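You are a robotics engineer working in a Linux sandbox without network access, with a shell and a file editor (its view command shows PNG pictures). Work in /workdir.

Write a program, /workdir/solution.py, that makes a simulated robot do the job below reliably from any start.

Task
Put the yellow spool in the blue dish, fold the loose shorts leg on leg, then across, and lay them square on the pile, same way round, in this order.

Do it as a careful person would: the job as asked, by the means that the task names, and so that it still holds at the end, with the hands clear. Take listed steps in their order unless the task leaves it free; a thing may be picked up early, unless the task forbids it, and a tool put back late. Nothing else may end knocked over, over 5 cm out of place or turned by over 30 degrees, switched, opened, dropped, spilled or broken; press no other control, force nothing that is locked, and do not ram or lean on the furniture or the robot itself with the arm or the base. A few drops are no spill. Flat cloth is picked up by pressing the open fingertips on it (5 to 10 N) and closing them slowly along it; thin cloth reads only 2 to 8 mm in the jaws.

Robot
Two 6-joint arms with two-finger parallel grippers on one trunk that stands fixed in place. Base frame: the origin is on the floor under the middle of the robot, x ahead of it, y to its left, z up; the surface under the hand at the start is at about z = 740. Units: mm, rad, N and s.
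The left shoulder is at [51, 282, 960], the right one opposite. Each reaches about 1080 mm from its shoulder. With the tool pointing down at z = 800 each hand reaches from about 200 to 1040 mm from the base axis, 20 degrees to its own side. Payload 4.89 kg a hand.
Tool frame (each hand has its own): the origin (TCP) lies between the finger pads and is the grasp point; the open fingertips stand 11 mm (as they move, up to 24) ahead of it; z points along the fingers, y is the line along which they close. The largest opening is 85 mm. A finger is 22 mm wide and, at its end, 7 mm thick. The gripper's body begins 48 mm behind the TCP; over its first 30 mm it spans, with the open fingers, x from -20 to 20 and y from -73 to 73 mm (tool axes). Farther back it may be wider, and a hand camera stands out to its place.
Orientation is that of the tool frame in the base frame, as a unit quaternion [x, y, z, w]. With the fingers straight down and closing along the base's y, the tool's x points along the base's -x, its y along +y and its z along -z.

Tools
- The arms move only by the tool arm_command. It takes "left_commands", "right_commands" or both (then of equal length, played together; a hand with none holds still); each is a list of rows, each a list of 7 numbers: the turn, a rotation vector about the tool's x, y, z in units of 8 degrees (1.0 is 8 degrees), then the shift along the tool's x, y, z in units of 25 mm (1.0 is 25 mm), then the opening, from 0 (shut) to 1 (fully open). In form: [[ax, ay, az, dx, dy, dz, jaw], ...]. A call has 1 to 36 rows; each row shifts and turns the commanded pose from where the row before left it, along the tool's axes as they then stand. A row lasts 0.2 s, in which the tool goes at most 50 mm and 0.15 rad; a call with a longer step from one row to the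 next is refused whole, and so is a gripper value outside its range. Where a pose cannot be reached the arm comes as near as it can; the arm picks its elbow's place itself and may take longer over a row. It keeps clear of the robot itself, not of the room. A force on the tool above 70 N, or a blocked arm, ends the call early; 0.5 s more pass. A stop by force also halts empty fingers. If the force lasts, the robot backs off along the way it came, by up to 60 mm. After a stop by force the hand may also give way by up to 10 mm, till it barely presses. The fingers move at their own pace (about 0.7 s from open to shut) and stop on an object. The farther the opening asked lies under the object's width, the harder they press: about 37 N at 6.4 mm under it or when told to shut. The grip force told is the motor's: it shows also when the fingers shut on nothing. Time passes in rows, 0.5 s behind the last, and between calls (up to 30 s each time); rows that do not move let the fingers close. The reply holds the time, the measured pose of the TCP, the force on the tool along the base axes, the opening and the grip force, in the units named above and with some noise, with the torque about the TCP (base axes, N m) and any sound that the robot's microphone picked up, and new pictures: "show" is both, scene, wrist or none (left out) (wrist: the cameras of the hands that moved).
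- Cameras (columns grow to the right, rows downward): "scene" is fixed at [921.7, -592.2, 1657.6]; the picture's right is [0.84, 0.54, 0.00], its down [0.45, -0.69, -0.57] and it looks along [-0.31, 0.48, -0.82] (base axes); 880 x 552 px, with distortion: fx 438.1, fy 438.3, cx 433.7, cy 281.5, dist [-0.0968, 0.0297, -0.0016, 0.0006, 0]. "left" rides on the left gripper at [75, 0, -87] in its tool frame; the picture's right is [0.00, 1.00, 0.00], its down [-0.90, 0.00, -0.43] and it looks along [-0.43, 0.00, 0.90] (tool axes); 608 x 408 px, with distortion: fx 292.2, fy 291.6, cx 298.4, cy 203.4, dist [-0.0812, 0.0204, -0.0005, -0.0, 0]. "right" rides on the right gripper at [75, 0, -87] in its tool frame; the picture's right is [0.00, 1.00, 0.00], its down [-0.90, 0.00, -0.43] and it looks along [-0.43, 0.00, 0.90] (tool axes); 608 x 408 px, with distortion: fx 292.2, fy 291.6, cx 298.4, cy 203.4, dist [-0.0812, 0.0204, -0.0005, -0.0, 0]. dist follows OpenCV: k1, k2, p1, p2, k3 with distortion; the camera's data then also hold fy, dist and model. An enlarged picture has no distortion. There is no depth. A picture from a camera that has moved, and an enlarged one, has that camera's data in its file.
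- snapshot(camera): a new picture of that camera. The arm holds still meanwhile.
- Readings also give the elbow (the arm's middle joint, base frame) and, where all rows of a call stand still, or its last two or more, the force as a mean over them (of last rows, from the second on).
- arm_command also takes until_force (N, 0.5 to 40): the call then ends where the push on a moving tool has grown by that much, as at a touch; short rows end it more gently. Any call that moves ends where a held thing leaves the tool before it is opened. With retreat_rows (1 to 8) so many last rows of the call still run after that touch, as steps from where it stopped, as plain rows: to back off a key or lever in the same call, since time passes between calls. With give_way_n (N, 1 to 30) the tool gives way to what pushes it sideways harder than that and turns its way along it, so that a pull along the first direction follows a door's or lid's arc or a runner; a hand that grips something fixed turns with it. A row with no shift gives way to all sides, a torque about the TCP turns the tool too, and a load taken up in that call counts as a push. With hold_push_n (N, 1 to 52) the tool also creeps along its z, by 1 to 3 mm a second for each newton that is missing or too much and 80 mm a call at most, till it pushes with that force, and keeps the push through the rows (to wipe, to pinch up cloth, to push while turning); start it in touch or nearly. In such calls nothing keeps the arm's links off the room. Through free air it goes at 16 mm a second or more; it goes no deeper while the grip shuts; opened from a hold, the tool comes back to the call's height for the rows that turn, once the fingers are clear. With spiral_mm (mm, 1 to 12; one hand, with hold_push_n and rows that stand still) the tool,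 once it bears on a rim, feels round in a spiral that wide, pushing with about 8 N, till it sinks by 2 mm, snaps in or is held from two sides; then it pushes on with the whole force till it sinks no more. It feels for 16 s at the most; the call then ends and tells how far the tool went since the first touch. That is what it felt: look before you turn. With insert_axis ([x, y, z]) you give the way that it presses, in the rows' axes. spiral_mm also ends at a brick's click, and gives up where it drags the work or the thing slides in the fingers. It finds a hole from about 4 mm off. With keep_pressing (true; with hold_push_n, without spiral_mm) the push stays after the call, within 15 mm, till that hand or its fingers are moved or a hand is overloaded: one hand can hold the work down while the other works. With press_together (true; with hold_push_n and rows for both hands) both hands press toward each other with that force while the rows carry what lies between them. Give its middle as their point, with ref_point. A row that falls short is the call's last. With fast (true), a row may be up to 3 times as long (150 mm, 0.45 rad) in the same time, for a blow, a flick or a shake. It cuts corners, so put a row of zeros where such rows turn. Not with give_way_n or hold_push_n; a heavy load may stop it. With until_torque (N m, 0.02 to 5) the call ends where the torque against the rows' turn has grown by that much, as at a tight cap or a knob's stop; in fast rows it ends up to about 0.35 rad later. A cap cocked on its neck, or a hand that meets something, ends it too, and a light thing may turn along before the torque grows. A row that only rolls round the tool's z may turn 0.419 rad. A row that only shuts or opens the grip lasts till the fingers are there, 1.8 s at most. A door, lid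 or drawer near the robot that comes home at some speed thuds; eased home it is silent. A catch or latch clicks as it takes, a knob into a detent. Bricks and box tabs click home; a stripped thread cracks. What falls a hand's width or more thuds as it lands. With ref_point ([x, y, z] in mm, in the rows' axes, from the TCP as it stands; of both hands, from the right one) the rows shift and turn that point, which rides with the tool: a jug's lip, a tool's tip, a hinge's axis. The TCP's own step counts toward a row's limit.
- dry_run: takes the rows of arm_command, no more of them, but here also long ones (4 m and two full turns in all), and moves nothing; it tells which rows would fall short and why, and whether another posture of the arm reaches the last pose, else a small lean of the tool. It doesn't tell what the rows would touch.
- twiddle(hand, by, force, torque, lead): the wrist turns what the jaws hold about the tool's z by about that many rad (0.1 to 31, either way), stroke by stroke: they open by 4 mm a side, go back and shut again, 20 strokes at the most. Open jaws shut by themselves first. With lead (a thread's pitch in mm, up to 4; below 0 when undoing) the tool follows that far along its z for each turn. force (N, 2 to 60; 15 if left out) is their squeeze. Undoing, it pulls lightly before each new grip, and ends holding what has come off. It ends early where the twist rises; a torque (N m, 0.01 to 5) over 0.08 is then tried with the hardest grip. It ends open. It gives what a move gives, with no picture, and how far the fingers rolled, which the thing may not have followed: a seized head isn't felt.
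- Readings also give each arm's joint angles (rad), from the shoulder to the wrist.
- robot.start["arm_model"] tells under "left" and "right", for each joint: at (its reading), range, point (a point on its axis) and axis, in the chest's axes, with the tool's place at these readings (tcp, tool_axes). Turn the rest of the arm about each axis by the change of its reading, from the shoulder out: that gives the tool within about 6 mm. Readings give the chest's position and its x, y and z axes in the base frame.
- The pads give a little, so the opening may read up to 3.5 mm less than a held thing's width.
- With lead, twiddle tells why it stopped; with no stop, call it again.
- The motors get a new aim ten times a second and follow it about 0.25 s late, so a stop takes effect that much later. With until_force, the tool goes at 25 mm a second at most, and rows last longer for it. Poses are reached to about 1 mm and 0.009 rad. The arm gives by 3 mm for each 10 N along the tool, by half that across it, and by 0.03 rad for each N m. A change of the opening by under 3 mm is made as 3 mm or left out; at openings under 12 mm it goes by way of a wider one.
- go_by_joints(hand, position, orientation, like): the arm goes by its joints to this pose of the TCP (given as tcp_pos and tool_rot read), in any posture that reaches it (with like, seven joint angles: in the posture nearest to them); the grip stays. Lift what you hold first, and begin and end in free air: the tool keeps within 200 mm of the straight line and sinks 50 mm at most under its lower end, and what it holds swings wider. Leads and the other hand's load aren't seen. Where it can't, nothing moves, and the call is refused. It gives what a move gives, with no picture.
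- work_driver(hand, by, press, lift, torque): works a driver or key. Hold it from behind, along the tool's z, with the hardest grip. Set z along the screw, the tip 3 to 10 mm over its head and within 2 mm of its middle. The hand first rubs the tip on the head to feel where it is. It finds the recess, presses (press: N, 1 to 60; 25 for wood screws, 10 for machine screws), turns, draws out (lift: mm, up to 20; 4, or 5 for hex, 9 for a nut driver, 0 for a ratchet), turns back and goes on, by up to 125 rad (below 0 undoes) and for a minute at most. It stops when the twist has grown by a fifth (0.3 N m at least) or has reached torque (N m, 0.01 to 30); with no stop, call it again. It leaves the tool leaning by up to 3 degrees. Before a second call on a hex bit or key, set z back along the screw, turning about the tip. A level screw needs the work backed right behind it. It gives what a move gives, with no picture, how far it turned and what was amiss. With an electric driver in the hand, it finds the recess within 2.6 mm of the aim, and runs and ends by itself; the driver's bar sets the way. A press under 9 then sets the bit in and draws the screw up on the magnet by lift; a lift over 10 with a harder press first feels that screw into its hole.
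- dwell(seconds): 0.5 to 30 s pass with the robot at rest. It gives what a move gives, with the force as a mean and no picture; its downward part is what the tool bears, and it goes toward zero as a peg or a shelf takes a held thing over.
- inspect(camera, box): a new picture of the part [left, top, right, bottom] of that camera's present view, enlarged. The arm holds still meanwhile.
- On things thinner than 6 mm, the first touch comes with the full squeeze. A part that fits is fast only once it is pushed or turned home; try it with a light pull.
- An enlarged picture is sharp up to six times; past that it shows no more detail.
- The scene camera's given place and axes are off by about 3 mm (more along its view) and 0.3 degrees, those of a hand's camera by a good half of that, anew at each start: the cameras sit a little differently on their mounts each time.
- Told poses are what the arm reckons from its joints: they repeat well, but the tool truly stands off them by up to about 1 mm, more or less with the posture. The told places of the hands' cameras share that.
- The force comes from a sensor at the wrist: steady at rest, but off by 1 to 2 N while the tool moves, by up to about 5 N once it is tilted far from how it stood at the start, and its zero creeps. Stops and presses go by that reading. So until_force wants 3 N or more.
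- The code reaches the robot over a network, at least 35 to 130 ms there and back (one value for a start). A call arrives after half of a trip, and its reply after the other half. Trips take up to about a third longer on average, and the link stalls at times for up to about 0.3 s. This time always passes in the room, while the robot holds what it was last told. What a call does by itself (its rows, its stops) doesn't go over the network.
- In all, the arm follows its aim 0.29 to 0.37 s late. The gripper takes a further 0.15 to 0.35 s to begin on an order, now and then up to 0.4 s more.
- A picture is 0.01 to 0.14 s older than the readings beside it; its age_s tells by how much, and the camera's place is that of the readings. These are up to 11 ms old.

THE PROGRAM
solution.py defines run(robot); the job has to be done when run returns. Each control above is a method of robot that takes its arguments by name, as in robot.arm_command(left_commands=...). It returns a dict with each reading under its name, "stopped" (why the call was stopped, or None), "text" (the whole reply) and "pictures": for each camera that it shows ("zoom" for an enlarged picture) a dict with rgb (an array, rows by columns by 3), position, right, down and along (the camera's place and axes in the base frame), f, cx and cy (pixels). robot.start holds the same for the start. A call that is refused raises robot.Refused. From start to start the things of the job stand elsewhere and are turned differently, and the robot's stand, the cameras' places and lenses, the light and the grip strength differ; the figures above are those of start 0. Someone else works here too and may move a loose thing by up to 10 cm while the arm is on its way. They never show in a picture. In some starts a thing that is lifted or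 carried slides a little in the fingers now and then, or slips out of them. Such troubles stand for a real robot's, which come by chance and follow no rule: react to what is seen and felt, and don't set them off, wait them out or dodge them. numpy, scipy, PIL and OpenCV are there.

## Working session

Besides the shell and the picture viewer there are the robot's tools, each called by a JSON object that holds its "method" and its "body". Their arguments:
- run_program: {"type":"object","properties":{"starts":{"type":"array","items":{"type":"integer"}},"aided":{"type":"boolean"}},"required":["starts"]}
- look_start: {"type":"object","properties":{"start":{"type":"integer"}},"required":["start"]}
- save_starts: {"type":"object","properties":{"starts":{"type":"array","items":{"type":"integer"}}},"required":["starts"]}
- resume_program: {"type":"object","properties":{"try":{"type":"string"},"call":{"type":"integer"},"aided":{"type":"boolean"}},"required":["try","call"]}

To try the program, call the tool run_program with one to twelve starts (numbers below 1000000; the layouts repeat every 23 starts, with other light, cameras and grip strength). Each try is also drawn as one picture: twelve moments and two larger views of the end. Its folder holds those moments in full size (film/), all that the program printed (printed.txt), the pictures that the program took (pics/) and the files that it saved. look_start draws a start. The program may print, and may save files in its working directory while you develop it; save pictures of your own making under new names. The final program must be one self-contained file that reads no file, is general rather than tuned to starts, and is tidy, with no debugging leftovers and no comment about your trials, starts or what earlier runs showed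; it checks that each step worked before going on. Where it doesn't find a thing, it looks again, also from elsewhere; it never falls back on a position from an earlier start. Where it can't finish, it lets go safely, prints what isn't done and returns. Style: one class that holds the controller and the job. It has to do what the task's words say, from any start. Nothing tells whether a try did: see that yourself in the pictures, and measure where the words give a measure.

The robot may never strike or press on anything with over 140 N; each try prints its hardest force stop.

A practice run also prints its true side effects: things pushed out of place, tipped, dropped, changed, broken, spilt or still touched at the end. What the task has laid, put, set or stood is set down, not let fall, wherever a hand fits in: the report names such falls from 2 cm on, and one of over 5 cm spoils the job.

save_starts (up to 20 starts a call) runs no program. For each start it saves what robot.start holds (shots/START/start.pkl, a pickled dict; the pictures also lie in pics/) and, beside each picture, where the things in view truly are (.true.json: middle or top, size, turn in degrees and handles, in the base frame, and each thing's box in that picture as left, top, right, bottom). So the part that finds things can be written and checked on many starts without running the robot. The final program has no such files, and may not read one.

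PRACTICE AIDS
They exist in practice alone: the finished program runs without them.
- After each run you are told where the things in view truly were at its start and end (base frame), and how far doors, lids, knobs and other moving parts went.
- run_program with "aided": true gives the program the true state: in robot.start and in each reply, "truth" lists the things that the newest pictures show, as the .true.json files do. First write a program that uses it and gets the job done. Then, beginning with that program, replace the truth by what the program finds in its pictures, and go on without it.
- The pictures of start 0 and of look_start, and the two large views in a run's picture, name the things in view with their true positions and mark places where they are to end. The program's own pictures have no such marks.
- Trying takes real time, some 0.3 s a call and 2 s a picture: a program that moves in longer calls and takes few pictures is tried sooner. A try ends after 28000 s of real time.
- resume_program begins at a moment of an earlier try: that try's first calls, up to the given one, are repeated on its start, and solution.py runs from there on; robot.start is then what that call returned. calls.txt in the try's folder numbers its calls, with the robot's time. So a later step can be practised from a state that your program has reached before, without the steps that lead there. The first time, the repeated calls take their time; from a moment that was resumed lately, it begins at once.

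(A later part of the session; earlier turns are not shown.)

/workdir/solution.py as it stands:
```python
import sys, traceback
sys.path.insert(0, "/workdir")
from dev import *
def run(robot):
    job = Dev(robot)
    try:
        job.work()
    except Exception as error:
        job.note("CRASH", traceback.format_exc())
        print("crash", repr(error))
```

View /workdir/v/s.jpg

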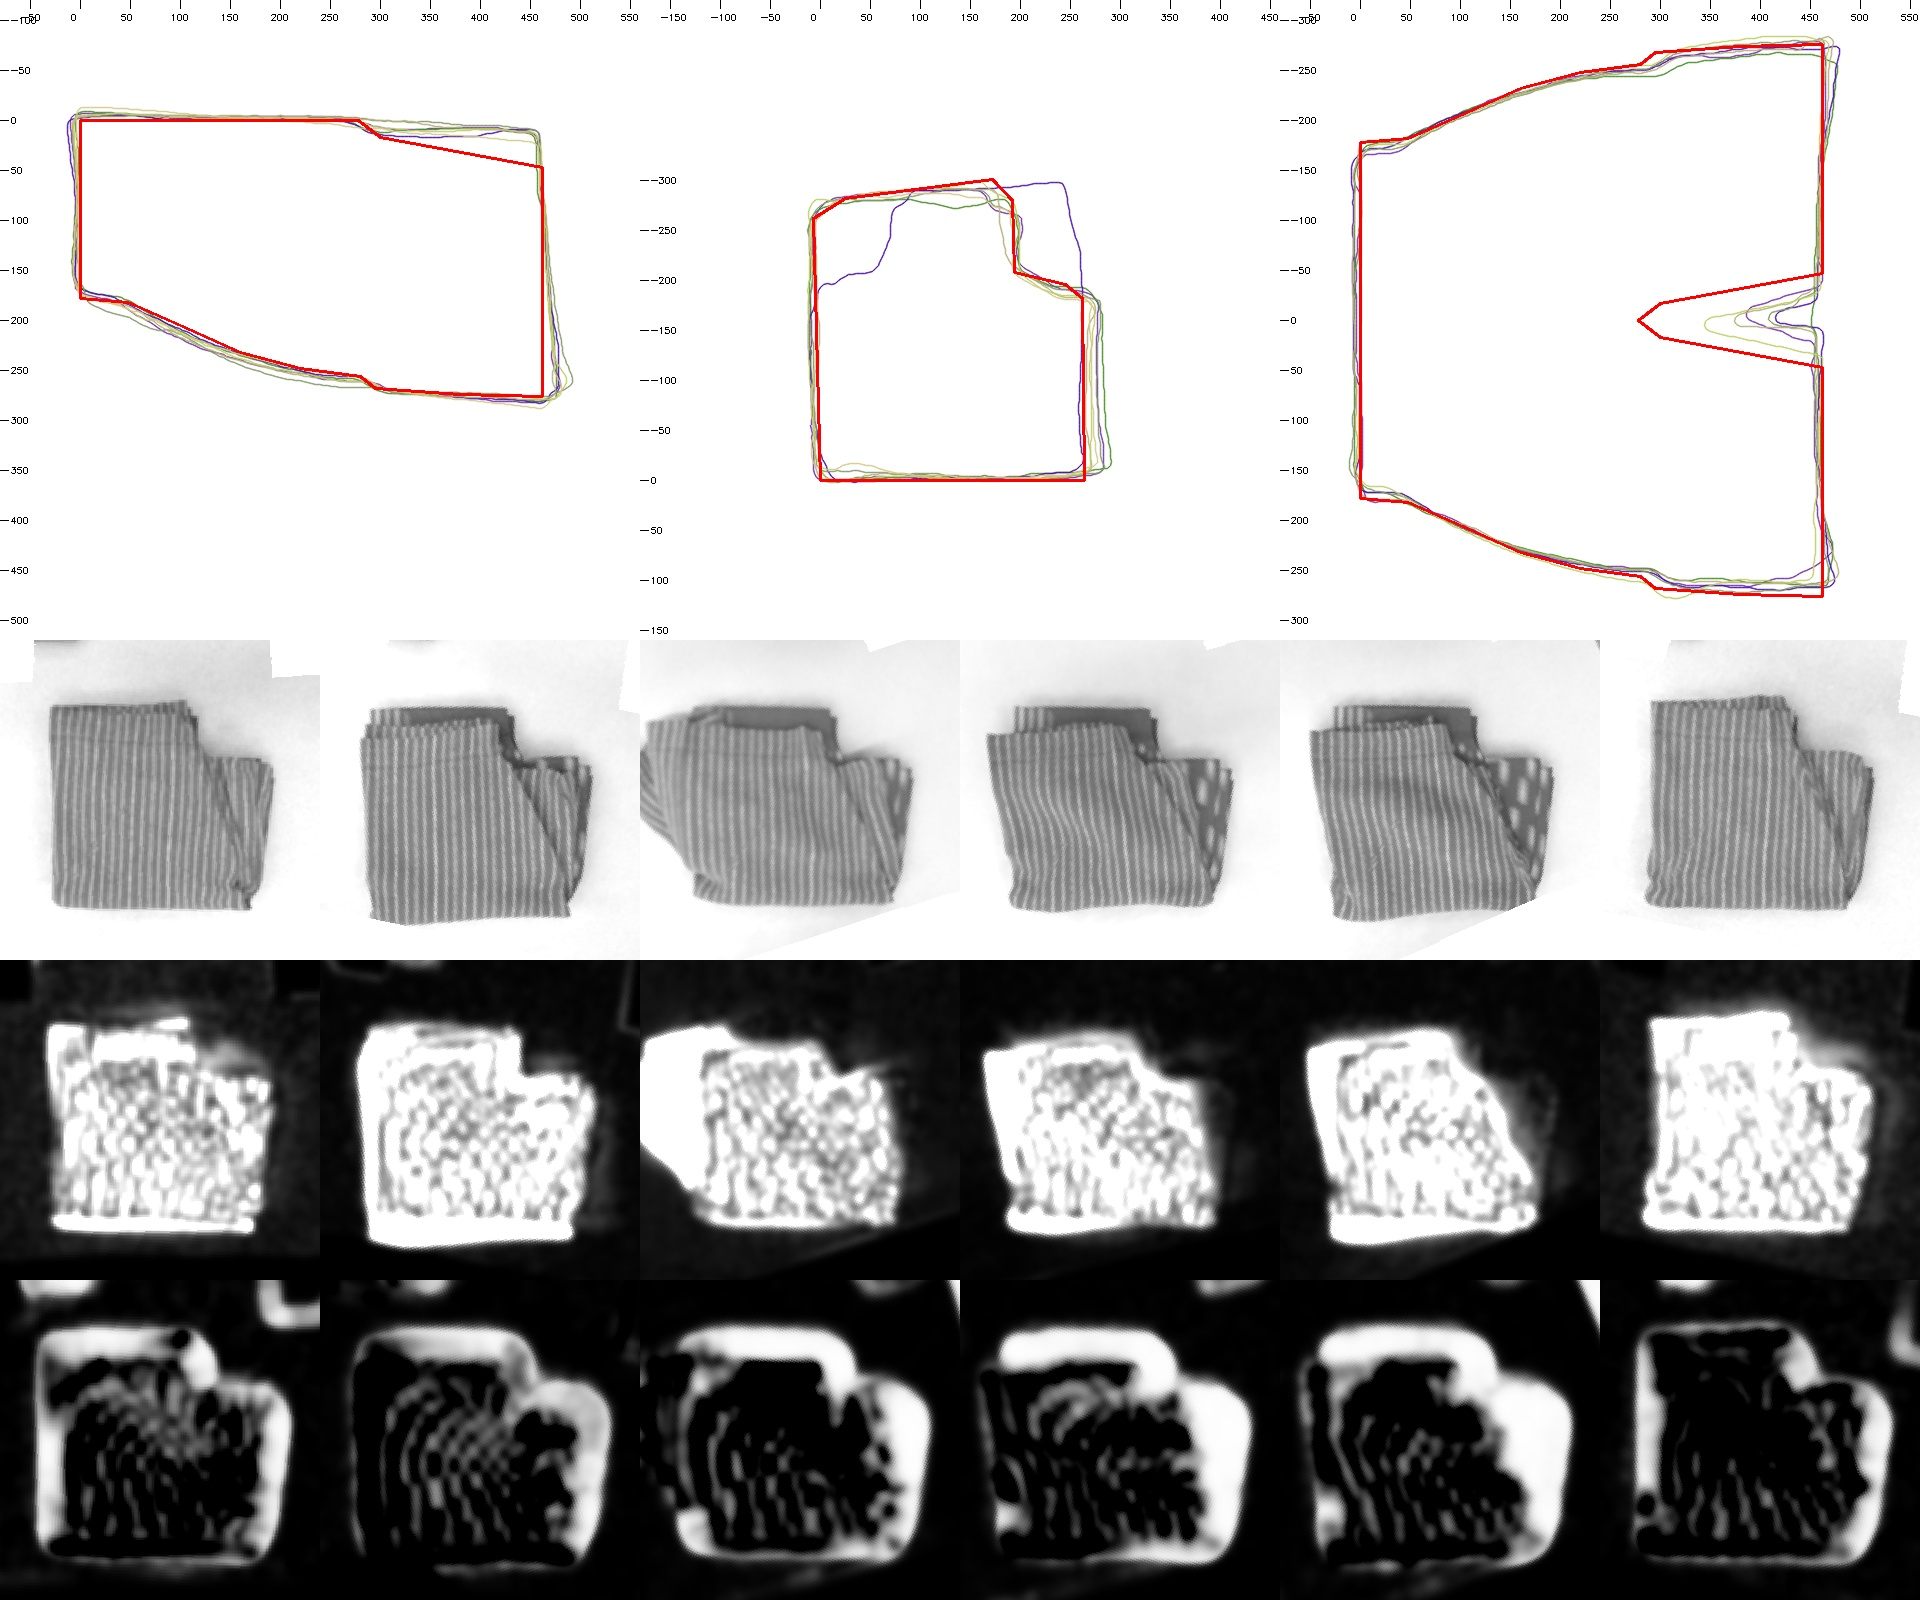

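```bash
cd /workdir && wc -l job.py dev.py solution.py && sed -n 1,420p job.py
```

```text
 1255 job.py
   62 dev.py
   10 solution.py
 1327 total
"""Puts the spool in the dish, spreads the loose shorts, folds them twice and lays them on the pile."""
import itertools
import math

import cv2
import numpy as np
from scipy import ndimage
from scipy.spatial import cKDTree
from scipy.spatial.transform import Rotation

HANDS = ("left", "right")
OTHER = {"left": "right", "right": "left"}
SIDE = {"left": 1.0, "right": -1.0}
UP = np.array([0.0, 0.0, 1.0])

# The robot, in mm.
TOOL_DOWN = np.diag([-1.0, 1.0, -1.0])
FULL_GAP = 85.0
TIP_OPEN, TIP_SHUT = 11.0, 24.0
CAMERA_AT = np.array([75.0, 0.0, -87.0])
LINK_RADII = np.repeat([62.0, 62, 48, 46, 46, 44, 28, 25, 26], 7)
FINGER_LINK = np.repeat(np.arange(9), 7) == 7
ARM_ROOM = 32.0
STEP, BRISK = 48.0, 80.0

# The things, in mm.
TABLE_TOP = 740.0
SPOOL_WIDTH = 35.0
PILE_HEIGHT = 32.0
# Outlines of the shorts with the waist's middle at the origin and the legs along x: one outer seam,
# the spread pair, the pair folded leg on leg. Last the folded pair, from the corner where both folds meet.
OUTER_SEAM = np.array([(0, 178), (48, 182), (100, 205), (160, 232), (220, 248), (280, 256), (295, 268), (380, 274), (462, 276)], float)
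HALVED = np.vstack([(0, 0), (278, 0), (300, 17), (462, 47), OUTER_SEAM[::-1]])
SPREAD = np.vstack([HALVED[:1:-1] * (1, -1), HALVED[1:]])
FOLDED = np.array([(0, 0), (-7, -262), (25, -282), (172, -301), (192, -280), (194, -208), (245, -196), (262, -182), (264, 0)], float)
WAIST, CROSS_FOLD, FOLDED_LENGTH = 356.0, 274.0, 264.0
SEAM = float(np.linalg.norm(OUTER_SEAM[-1] - OUTER_SEAM[0]))
LOOSE, LAID_BY_WAIST, FOLDED_ONCE, FOLDED_TWICE, ON_PILE = range(5)

# The top view in which the table is charted.
CELL = 2.0
MAP_X, MAP_Y = (100.0, 1260.0), (-1360.0, 900.0)
GRID = np.dstack(np.meshgrid(np.arange(*MAP_X, CELL), np.arange(*MAP_Y, CELL), indexing="ij"))


def unit(v):
    v = np.asarray(v, float)
    return v / max(np.linalg.norm(v), 1e-9)


def dist(a, b):
    return float(np.linalg.norm(np.asarray(a, float) - np.asarray(b, float)))


def heading(v):
    return math.degrees(math.atan2(v[1], v[0]))


def direction(angle):
    return np.array([math.cos(math.radians(angle)), math.sin(math.radians(angle))])


def left_of(v):
    return np.array([-v[1], v[0]])


def wrap(angle, period=360.0):
    return (angle + period / 2) % period - period / 2


def turn(axis, angle):
    return Rotation.from_rotvec(unit(axis) * math.radians(angle)).as_matrix()


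def at(xy, z):
    return np.array([xy[0], xy[1], z], float)


def placed(points, origin, angle):
    """Points of a flat shape, turned by the angle and moved to the origin."""
    along = direction(angle)
    return np.asarray(origin) + np.asarray(points, float) @ np.array([along, left_of(along)])


def local(points, origin, angle):
    """The inverse of placed."""
    return placed(np.asarray(points) - origin, (0, 0), -angle)


def tool(yaw, lean=0.0, toward=0.0):
    """Fingers down and camera looking along yaw, with the fingertips leaning toward a heading."""
    return turn(at(direction(toward - 90), 0), lean) @ turn(UP, yaw) @ TOOL_DOWN


def yaw_of(rot):
    return heading(rot[:, 1]) - 90


def cell(p):
    return (np.asarray(p, float)[..., :2] - (MAP_X[0], MAP_Y[0])) / CELL


def world(c):
    return np.asarray(c, float) * CELL + (MAP_X[0], MAP_Y[0])


def sample(layer, points):
    """The values of a top view layer at these places."""
    index = np.clip(np.round(cell(points)).astype(int), 0, np.array(layer.shape[:2]) - 1)
    return layer[index[..., 0], index[..., 1]]


def morph(mask, operation, radius):
    size = 2 * int(round(radius / CELL)) + 1
    return cv2.morphologyEx(mask.astype(np.uint8), operation, cv2.getStructuringElement(cv2.MORPH_ELLIPSE, (size, size))) > 0


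def blur(layer, mm):
    return cv2.GaussianBlur(layer.astype(np.float32), (0, 0), mm / CELL)


def filled(polygon):
    mask = np.zeros(GRID.shape[:2], np.uint8)
    cv2.fillPoly(mask, [np.int32(np.round(cell(polygon)[:, ::-1] * 16))], 1, shift=4)
    return mask > 0


def area_of(mask):
    return mask.sum() * CELL ** 2


def distance_to(mask):
    return cv2.distanceTransform((~mask).astype(np.uint8), cv2.DIST_L2, 5) * CELL


def blobs(mask, least):
    """The connected parts of at least this area, largest first."""
    labels, _ = ndimage.label(mask)
    areas = np.bincount(labels.ravel())[1:] * CELL ** 2
    return [labels == i + 1 for i in np.argsort(-areas) if areas[i] >= least]


def resampled(polygon, step):
    """Evenly spaced points round a closed polygon."""
    closed = np.vstack([polygon, polygon[:1]])
    run = np.r_[0, np.cumsum(np.linalg.norm(np.diff(closed, axis=0), axis=1))]
    marks = np.arange(0, run[-1], step)
    return np.c_[np.interp(marks, run, closed[:, 0]), np.interp(marks, run, closed[:, 1])]


def covering(shape):
    """Points on a shape's rim and within it."""
    rim = resampled(shape, 50)
    return np.vstack([rim, (rim[::2] + rim.mean(0)) / 2, (3 * rim + rim.mean(0)) / 4])


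def outline(mask):
    """The rim of a blob, anticlockwise, a point every 4 mm."""
    contour = max(cv2.findContours(mask.astype(np.uint8), cv2.RETR_EXTERNAL, cv2.CHAIN_APPROX_NONE)[0], key=len)
    rim = ndimage.gaussian_filter1d(world(contour[:, 0, ::-1]), 1.5, axis=0, mode="wrap")
    ahead = np.roll(rim, -1, axis=0)
    return resampled(rim if np.sum(rim[:, 0] * ahead[:, 1] - rim[:, 1] * ahead[:, 0]) > 0 else rim[::-1], 4.0)


def tangents(rim, reach=3):
    step = np.roll(rim, -reach, axis=0) - np.roll(rim, reach, axis=0)
    return step / np.maximum(np.linalg.norm(step, axis=1, keepdims=True), 1e-9)


def corners_of(rim, least=38.0):
    """The rim's outward corners, as (index, degrees of turn, direction into the blob)."""
    before, after = rim - np.roll(rim, 8, axis=0), np.roll(rim, -8, axis=0) - rim
    bend = wrap(np.degrees(np.arctan2(after[:, 1], after[:, 0]) - np.arctan2(before[:, 1], before[:, 0])))
    peaks = np.where((bend == ndimage.maximum_filter1d(bend, 13, mode="wrap")) & (bend > least))[0]
    return [(i, bend[i], unit(unit(after[i]) - unit(before[i]))) for i in peaks]


def project(pic, points):
    offset = np.asarray(points, np.float32) - np.float32(pic["position"])
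    depth = offset @ np.float32(pic["along"])
    x, y = (np.clip(offset @ np.float32(pic[axis]) / np.maximum(depth, 1.0), -2.2, 2.2) for axis in ("right", "down"))
    k1, k2, p1, p2, k3 = (float(k) for k in pic.get("dist", np.zeros(5)))
    r2 = x * x + y * y
    radial = 1 + r2 * (k1 + r2 * (k2 + r2 * k3))
    u = pic["f"] * (x * radial + 2 * p1 * x * y + p2 * (r2 + 2 * x * x)) + pic["cx"]
    v = pic.get("fy", pic["f"]) * (y * radial + p1 * (r2 + 2 * y * y) + 2 * p2 * x * y) + pic["cy"]
    return u, v, depth


def back_project(pic, pixels, z):
    """Where the rays through these pixels meet the height z."""
    lens = np.array([[pic["f"], 0, pic["cx"]], [0, pic.get("fy", pic["f"]), pic["cy"]], [0, 0, 1]])
    flat = cv2.undistortPoints(np.asarray(pixels, float).reshape(-1, 1, 2), lens, np.asarray(pic.get("dist", np.zeros(5)), float))[:, 0]
    rays = flat[:, :1] * pic["right"] + flat[:, 1:] * pic["down"] + pic["along"]
    return pic["position"] + rays * ((z - pic["position"][2]) / rays[:, 2:])


class Job:
    """The controller and the job. A step that goes wrong raises RuntimeError, and the job looks again."""

    def __init__(self, robot):
        self.robot = robot
        self.state = dict(robot.start)
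        self.arms = {h: self.measure_arm(self.model()[h]) for h in HANDS}
        self.aim = {h: self.measured(h) for h in HANDS}
        self.jaw = {h: 0.0 if self.state[h + "_gripper_force"] > 10 else min(1.0, self.gap(h) / FULL_GAP) for h in HANDS}
        self.table = None
        self.wall = math.inf
        self.target = None
        self.dish = None
        self.pile = None
        self.room = None
        self.shorts_at = None
        self.shakes = 0
        self.lays = 0
        self.stage = LOOSE

    def model(self):  #DEV
        return self.robot.start["arm_model"]  #DEV

    # ---------------------------------------------------------------- the arms' geometry

    def measure_arm(self, model):
        arm = {name: np.array(value, float) for name, value in model.items()}
        point, axis = arm["point"], arm["axis"]
        arm["chest"] = np.array(self.state["chest position"], float)
        arm["base"] = point[0] + arm["chest"]
        arm["offset"] = float((point[5] - point[0]) @ axis[1])
        arm["upper"] = np.linalg.norm(np.cross(point[3] - point[1], axis[1]))
        arm["fore"] = np.linalg.norm(np.cross(point[4] - point[3], axis[1]))
        arm["wrist"] = np.linalg.norm(np.cross(point[6] - point[5], axis[6]))
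        arm["hand"] = abs(float((arm["tcp"] - point[5]) @ axis[6]))
        return arm

    def joints(self, h):
        """The places of an arm's joints at its present angles."""
        arm = self.arms[h]
        rot, shift, places = np.eye(3), arm["chest"], []
        for point, axis, angle in zip(arm["point"], arm["axis"], np.array(self.state[h + "_joint angles"]) - arm["at"]):
            places.append(rot @ point + shift)
            step = Rotation.from_rotvec(axis * angle).as_matrix()
            rot, shift = rot @ step, shift + rot @ (point - step @ point)
        return places

    def posture(self, h, pos, rot, limit=0.985):
        """Balls that fill the arm's links at this pose, or None where it is out of reach or meets the table or the wall."""
        arm, z = self.arms[h], rot[:, 2]
        wrist = pos - arm["hand"] * z - arm["base"]
        radius = math.hypot(wrist[0], wrist[1])
        if radius < abs(arm["offset"]) + 45:
            return None
        out = at(direction(heading(wrist) - math.degrees(math.asin(arm["offset"] / radius))), 0)
        link = unit((z @ out) * UP - z[2] * out)
        cuff = wrist - arm["wrist"] * link
        span = math.hypot(cuff @ out, cuff[2])
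        if not 0.16 < span / (arm["upper"] + arm["fore"]) < limit or rot[:, 0] @ link > 0.95:
            return None
        rise = math.atan2(cuff[2], cuff @ out) + math.acos((span ** 2 + arm["upper"] ** 2 - arm["fore"] ** 2) / (2 * span * arm["upper"]))
        elbow = arm["upper"] * (math.cos(rise) * out + math.sin(rise) * UP)
        inward, tip, across = at(left_of(out), 0) * arm["offset"], pos - arm["base"], 40 * rot[:, 1]
        ends = np.array([(inward, elbow + inward), (elbow + inward, elbow), (elbow, cuff - inward), (cuff - 1.4 * inward, cuff),
                         (cuff - 55 * link, wrist), (wrist - 55 * z, tip - 90 * z), (tip - 50 * z - across, tip - 50 * z + across),
                         (tip - 50 * z, tip), (tip - 90 * z, tip + rot @ CAMERA_AT)])
        balls = arm["base"] + (ends[:, :1] + (ends[:, 1:] - ends[:, :1]) * np.linspace(0, 1, 7)[:, None]).reshape(-1, 3)
        free = ((balls[:, 2] - LINK_RADII > TABLE_TOP - 3) | FINGER_LINK) & (balls[:, 0] + LINK_RADII < self.wall)
        return balls if free.all() else None

    @staticmethod
    def apart(balls, others, room=ARM_ROOM):
        return (np.linalg.norm(balls[:, None] - others, axis=2) - LINK_RADII[:, None] - LINK_RADII).min() > room

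    def outward(self, h, p):
        return heading(np.asarray(p)[:2] - self.arms[h]["base"][:2])

    def reach_for(self, h, p, yaw=None, jaw=None):
        """The most upright pose at p with about this yaw, or None."""
        out = self.outward(h, p)
        yaw = out if yaw is None else out + np.clip(wrap(yaw - out), -110, 110)
        for lean in range(0, 85, 4):
            rot = tool(yaw, lean, out)
            if self.posture(h, p, rot, 0.972) is not None:
                return p, rot, jaw
        return None

    # ---------------------------------------------------------------- moving

    def measured(self, h):
        return np.array(self.state[h + "_tcp_pos"], float), Rotation.from_quat(self.state[h + "_tool_rot"]).as_matrix()

    def pos(self, h):
        return self.aim[h][0].copy()

    def gap(self, h):
        return self.state[h + "_finger_gap"]

    def tracks(self, legs, start=None):
        """Rows of (position, rotation, jaw) for both hands. A leg maps hands to such a triple, in which None keeps
        a part as it is; its "step" is the most mm in a row, and its "rows" the least number of rows."""
        now = {h: (*(start or self.aim)[h][:2], self.jaw[h]) for h in HANDS}
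        tracks = {h: [] for h in HANDS}
        for leg in legs:
            goal = {h: tuple(old if new is None else new for old, new in zip(now[h], (*leg.get(h, ()), None, None, None))) for h in HANDS}
            spin = {h: Rotation.from_matrix(now[h][1].T @ goal[h][1]).as_rotvec() for h in HANDS}
            step = leg.get("step", STEP)
            needs = [(dist(goal[h][0], now[h][0]) / step, np.linalg.norm(spin[h]) / (0.145 * max(1, step / STEP))) for h in HANDS]
            count = max(leg.get("rows", 1), math.ceil(np.max(needs)))
            shares = np.arange(1, count + 1) / count
            for h in HANDS:
                (p, rot, jaw), (q, _, new_jaw) = now[h], goal[h]
                turns = Rotation.from_rotvec(np.outer(shares, spin[h])).as_matrix()
                tracks[h] += [(p + t * (q - p), rot @ step, jaw + t * (new_jaw - jaw)) for t, step in zip(shares, turns)]
            now = goal
        return tracks

    def feasible(self, legs, start=None):
        """Whether the arms reach all along these legs and keep apart."""
        if any(pose is None for leg in legs for pose in leg.values()):
            return False
        tracks = self.tracks(legs, start)
        for row in list(zip(*tracks.values()))[::-1]:
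            balls = [self.posture(h, p, rot, 0.994) for h, (p, rot, _) in zip(HANDS, row)]
            if balls[0] is None or balls[1] is None or not self.apart(*balls):
                return False
        return True

    def move(self, *legs, **options):
        """Plays the legs. Returns whether a touch that was asked for ended them."""
        if any(pose is None for leg in legs for pose in leg.values()):
            raise RuntimeError("a place is out of reach")
        tracks = {h: track for h, track in self.tracks(legs).items() if any(h in leg for leg in legs)}
        if any(leg.get("step", STEP) > STEP for leg in legs):
            options["fast"] = True
        for first in range(0, max(map(len, tracks.values())), 36):
            commands = {}
            for h, track in tracks.items():
                (p, rot), rows = self.aim[h], []
                for q, new_rot, jaw in track[first:first + 36]:
                    spin = np.degrees(Rotation.from_matrix(rot.T @ new_rot).as_rotvec()) / 8
                    rows.append([float(v) for v in (*spin, *rot.T @ (q - p) / 25, np.clip(jaw, 0, 1))])
                    p, rot, self.jaw[h] = q, new_rot, jaw
                commands[h + "_commands"], self.aim[h] = rows, (p, rot)
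            try:
                self.state.update(self.robot.arm_command(**commands, **options))
            except self.robot.Refused as refusal:
                raise RuntimeError(f"a move was refused: {refusal}") from refusal
            stopped = self.state["stopped"]
            miss = max(dist(self.measured(h)[0], self.pos(h)) for h in tracks)
            self.log_move(commands, options, miss)  #DEV
            if stopped or miss > 12 or "hold_push_n" in options or "out of reach" in self.state["text"]:
                self.aim.update({h: self.measured(h) for h in tracks})
            if stopped and "until_force" in options:
                return True
            if stopped or (miss > 30 and "hold_push_n" not in options):
                raise RuntimeError(stopped or "a hand fell short")
        return False

    def rest_pose(self, h):
        return np.array([430.0, SIDE[h] * 520, TABLE_TOP + 400]), tool(0)

    def travel(self, goals):
        """Takes empty hands through free air to these poses, one by way of its rest pose where the arms would meet."""
        rests = {h: self.rest_pose(h) for h in goals}
        ways = [[goals]]
        for h in goals:
            others = {o: pose for o, pose in goals.items() if o != h}
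            ways += [[{h: goals[h]}, goals], [{h: rests[h], **others}, goals], [{h: rests[h]}, {h: rests[h], **others}, goals]]
        ways += [[rests, goals]] + [[rests, {h: goals[h]}, goals] for h in goals]
        self.move(*next((legs for legs in ways if self.feasible(legs)), [rests, goals]))

    def raised(self, hands, by):
        return {h: (self.pos(h) + by * UP,) for h in hands}

    # ---------------------------------------------------------------- seeing

    def picture(self, h):
        reply = self.robot.snapshot(camera=h)
        self.truth = reply.get("truth")  #DEV
        pic = dict(reply["pictures"][h])
        pic["clear"] = self.clear_pixels(h, pic)
        rgb = cv2.GaussianBlur(pic["rgb"].astype(np.float32), (0, 0), 0.7)
        some = rgb[::3, ::3][pic["clear"][::3, ::3]]
        warmth = some[:, 0] - some[:, 2]
        wood = np.median(some[warmth > 0.75 * np.percentile(warmth, 90)], axis=0)
        pic["tint"], pic["warmth"] = rgb / wood, (rgb[..., 0] - rgb[..., 2]) / (wood[0] - wood[2])
        return pic

    def clear_pixels(self, camera, pic):
        """The pixels that the robot itself does not fill."""
        hidden = np.zeros(pic["rgb"].shape[:2], np.uint8)
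        for h in HANDS:
            joints, (tcp, rot) = self.joints(h), self.measured(h)
            y, z, half = rot[:, 1], rot[:, 2], self.gap(h) / 2
            links = [(joints[0], joints[3], 85), (joints[3], joints[4], 70)]
            if h == camera:
                tip = TIP_SHUT + 3 if half < 38 else TIP_OPEN + 4
                finger = list(itertools.product((-14, 14), (half - 3, half + 13), (tip, -25)))
                knuckle = [(x, *yz) for x in (-18, 18) for yz in ((half + 4, -15), (half + 28, -15), (80, -48), (half / 2 + 8, -60), (80, -60))]
                for part, side in itertools.product((finger, knuckle), (-1, 1)):
                    u, v, _ = project(pic, tcp + np.array(part) * (1, side, 1) @ rot.T)
                    cv2.fillConvexPoly(hidden, cv2.convexHull(np.int32(np.c_[u, v])), 1)
            else:
                links += [(joints[4], joints[5], 70), (joints[5], joints[6] - 100 * z, 70), (joints[6] - 110 * z, tcp - 80 * z, 60),
                          (tcp - 70 * z - 45 * y, tcp - 70 * z + 45 * y, 35), (tcp - 90 * z, tcp + rot @ CAMERA_AT, 35)]
                links += [(tcp - 60 * z + side * 45 * y, tcp + 10 * z + side * (half + 6) * y, 20) for side in (-1, 1)]
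            for start, end, radius in links:
                for u, v, depth in zip(*project(pic, np.linspace(start, end, 14))):
                    slant = 1 + ((u - pic["cx"]) ** 2 + (v - pic["cy"]) ** 2) / pic["f"] ** 2 / 2
                    if depth > 40 and slant < 3:
                        cv2.circle(hidden, (int(u), int(v)), int(radius * slant * pic["f"] / depth), 1, -1)
        hidden[:2], hidden[int(len(hidden) * 0.96):], hidden[:, :2], hidden[:, -2:] = 1, 1, 1, 1
        return hidden == 0

    def chart(self, pics, height=4.0):
        """The top view at this height over the table: tint and warmth, both 1 on bare wood, and what was seen."""
        points = np.dstack([GRID, np.full(GRID.shape[:2], TABLE_TOP + height)])
        tint, warmth = np.ones(GRID.shape[:2] + (3,), np.float32), np.ones(GRID.shape[:2], np.float32)
        best = np.full(GRID.shape[:2], np.inf, np.float32)
        for pic in pics:
            u, v, depth = (a.astype(np.float32) for a in project(pic, points))
            cost = np.hypot(1.5 * np.linalg.norm(GRID - pic["position"][:2], axis=2), pic["position"][2] - TABLE_TOP)
```

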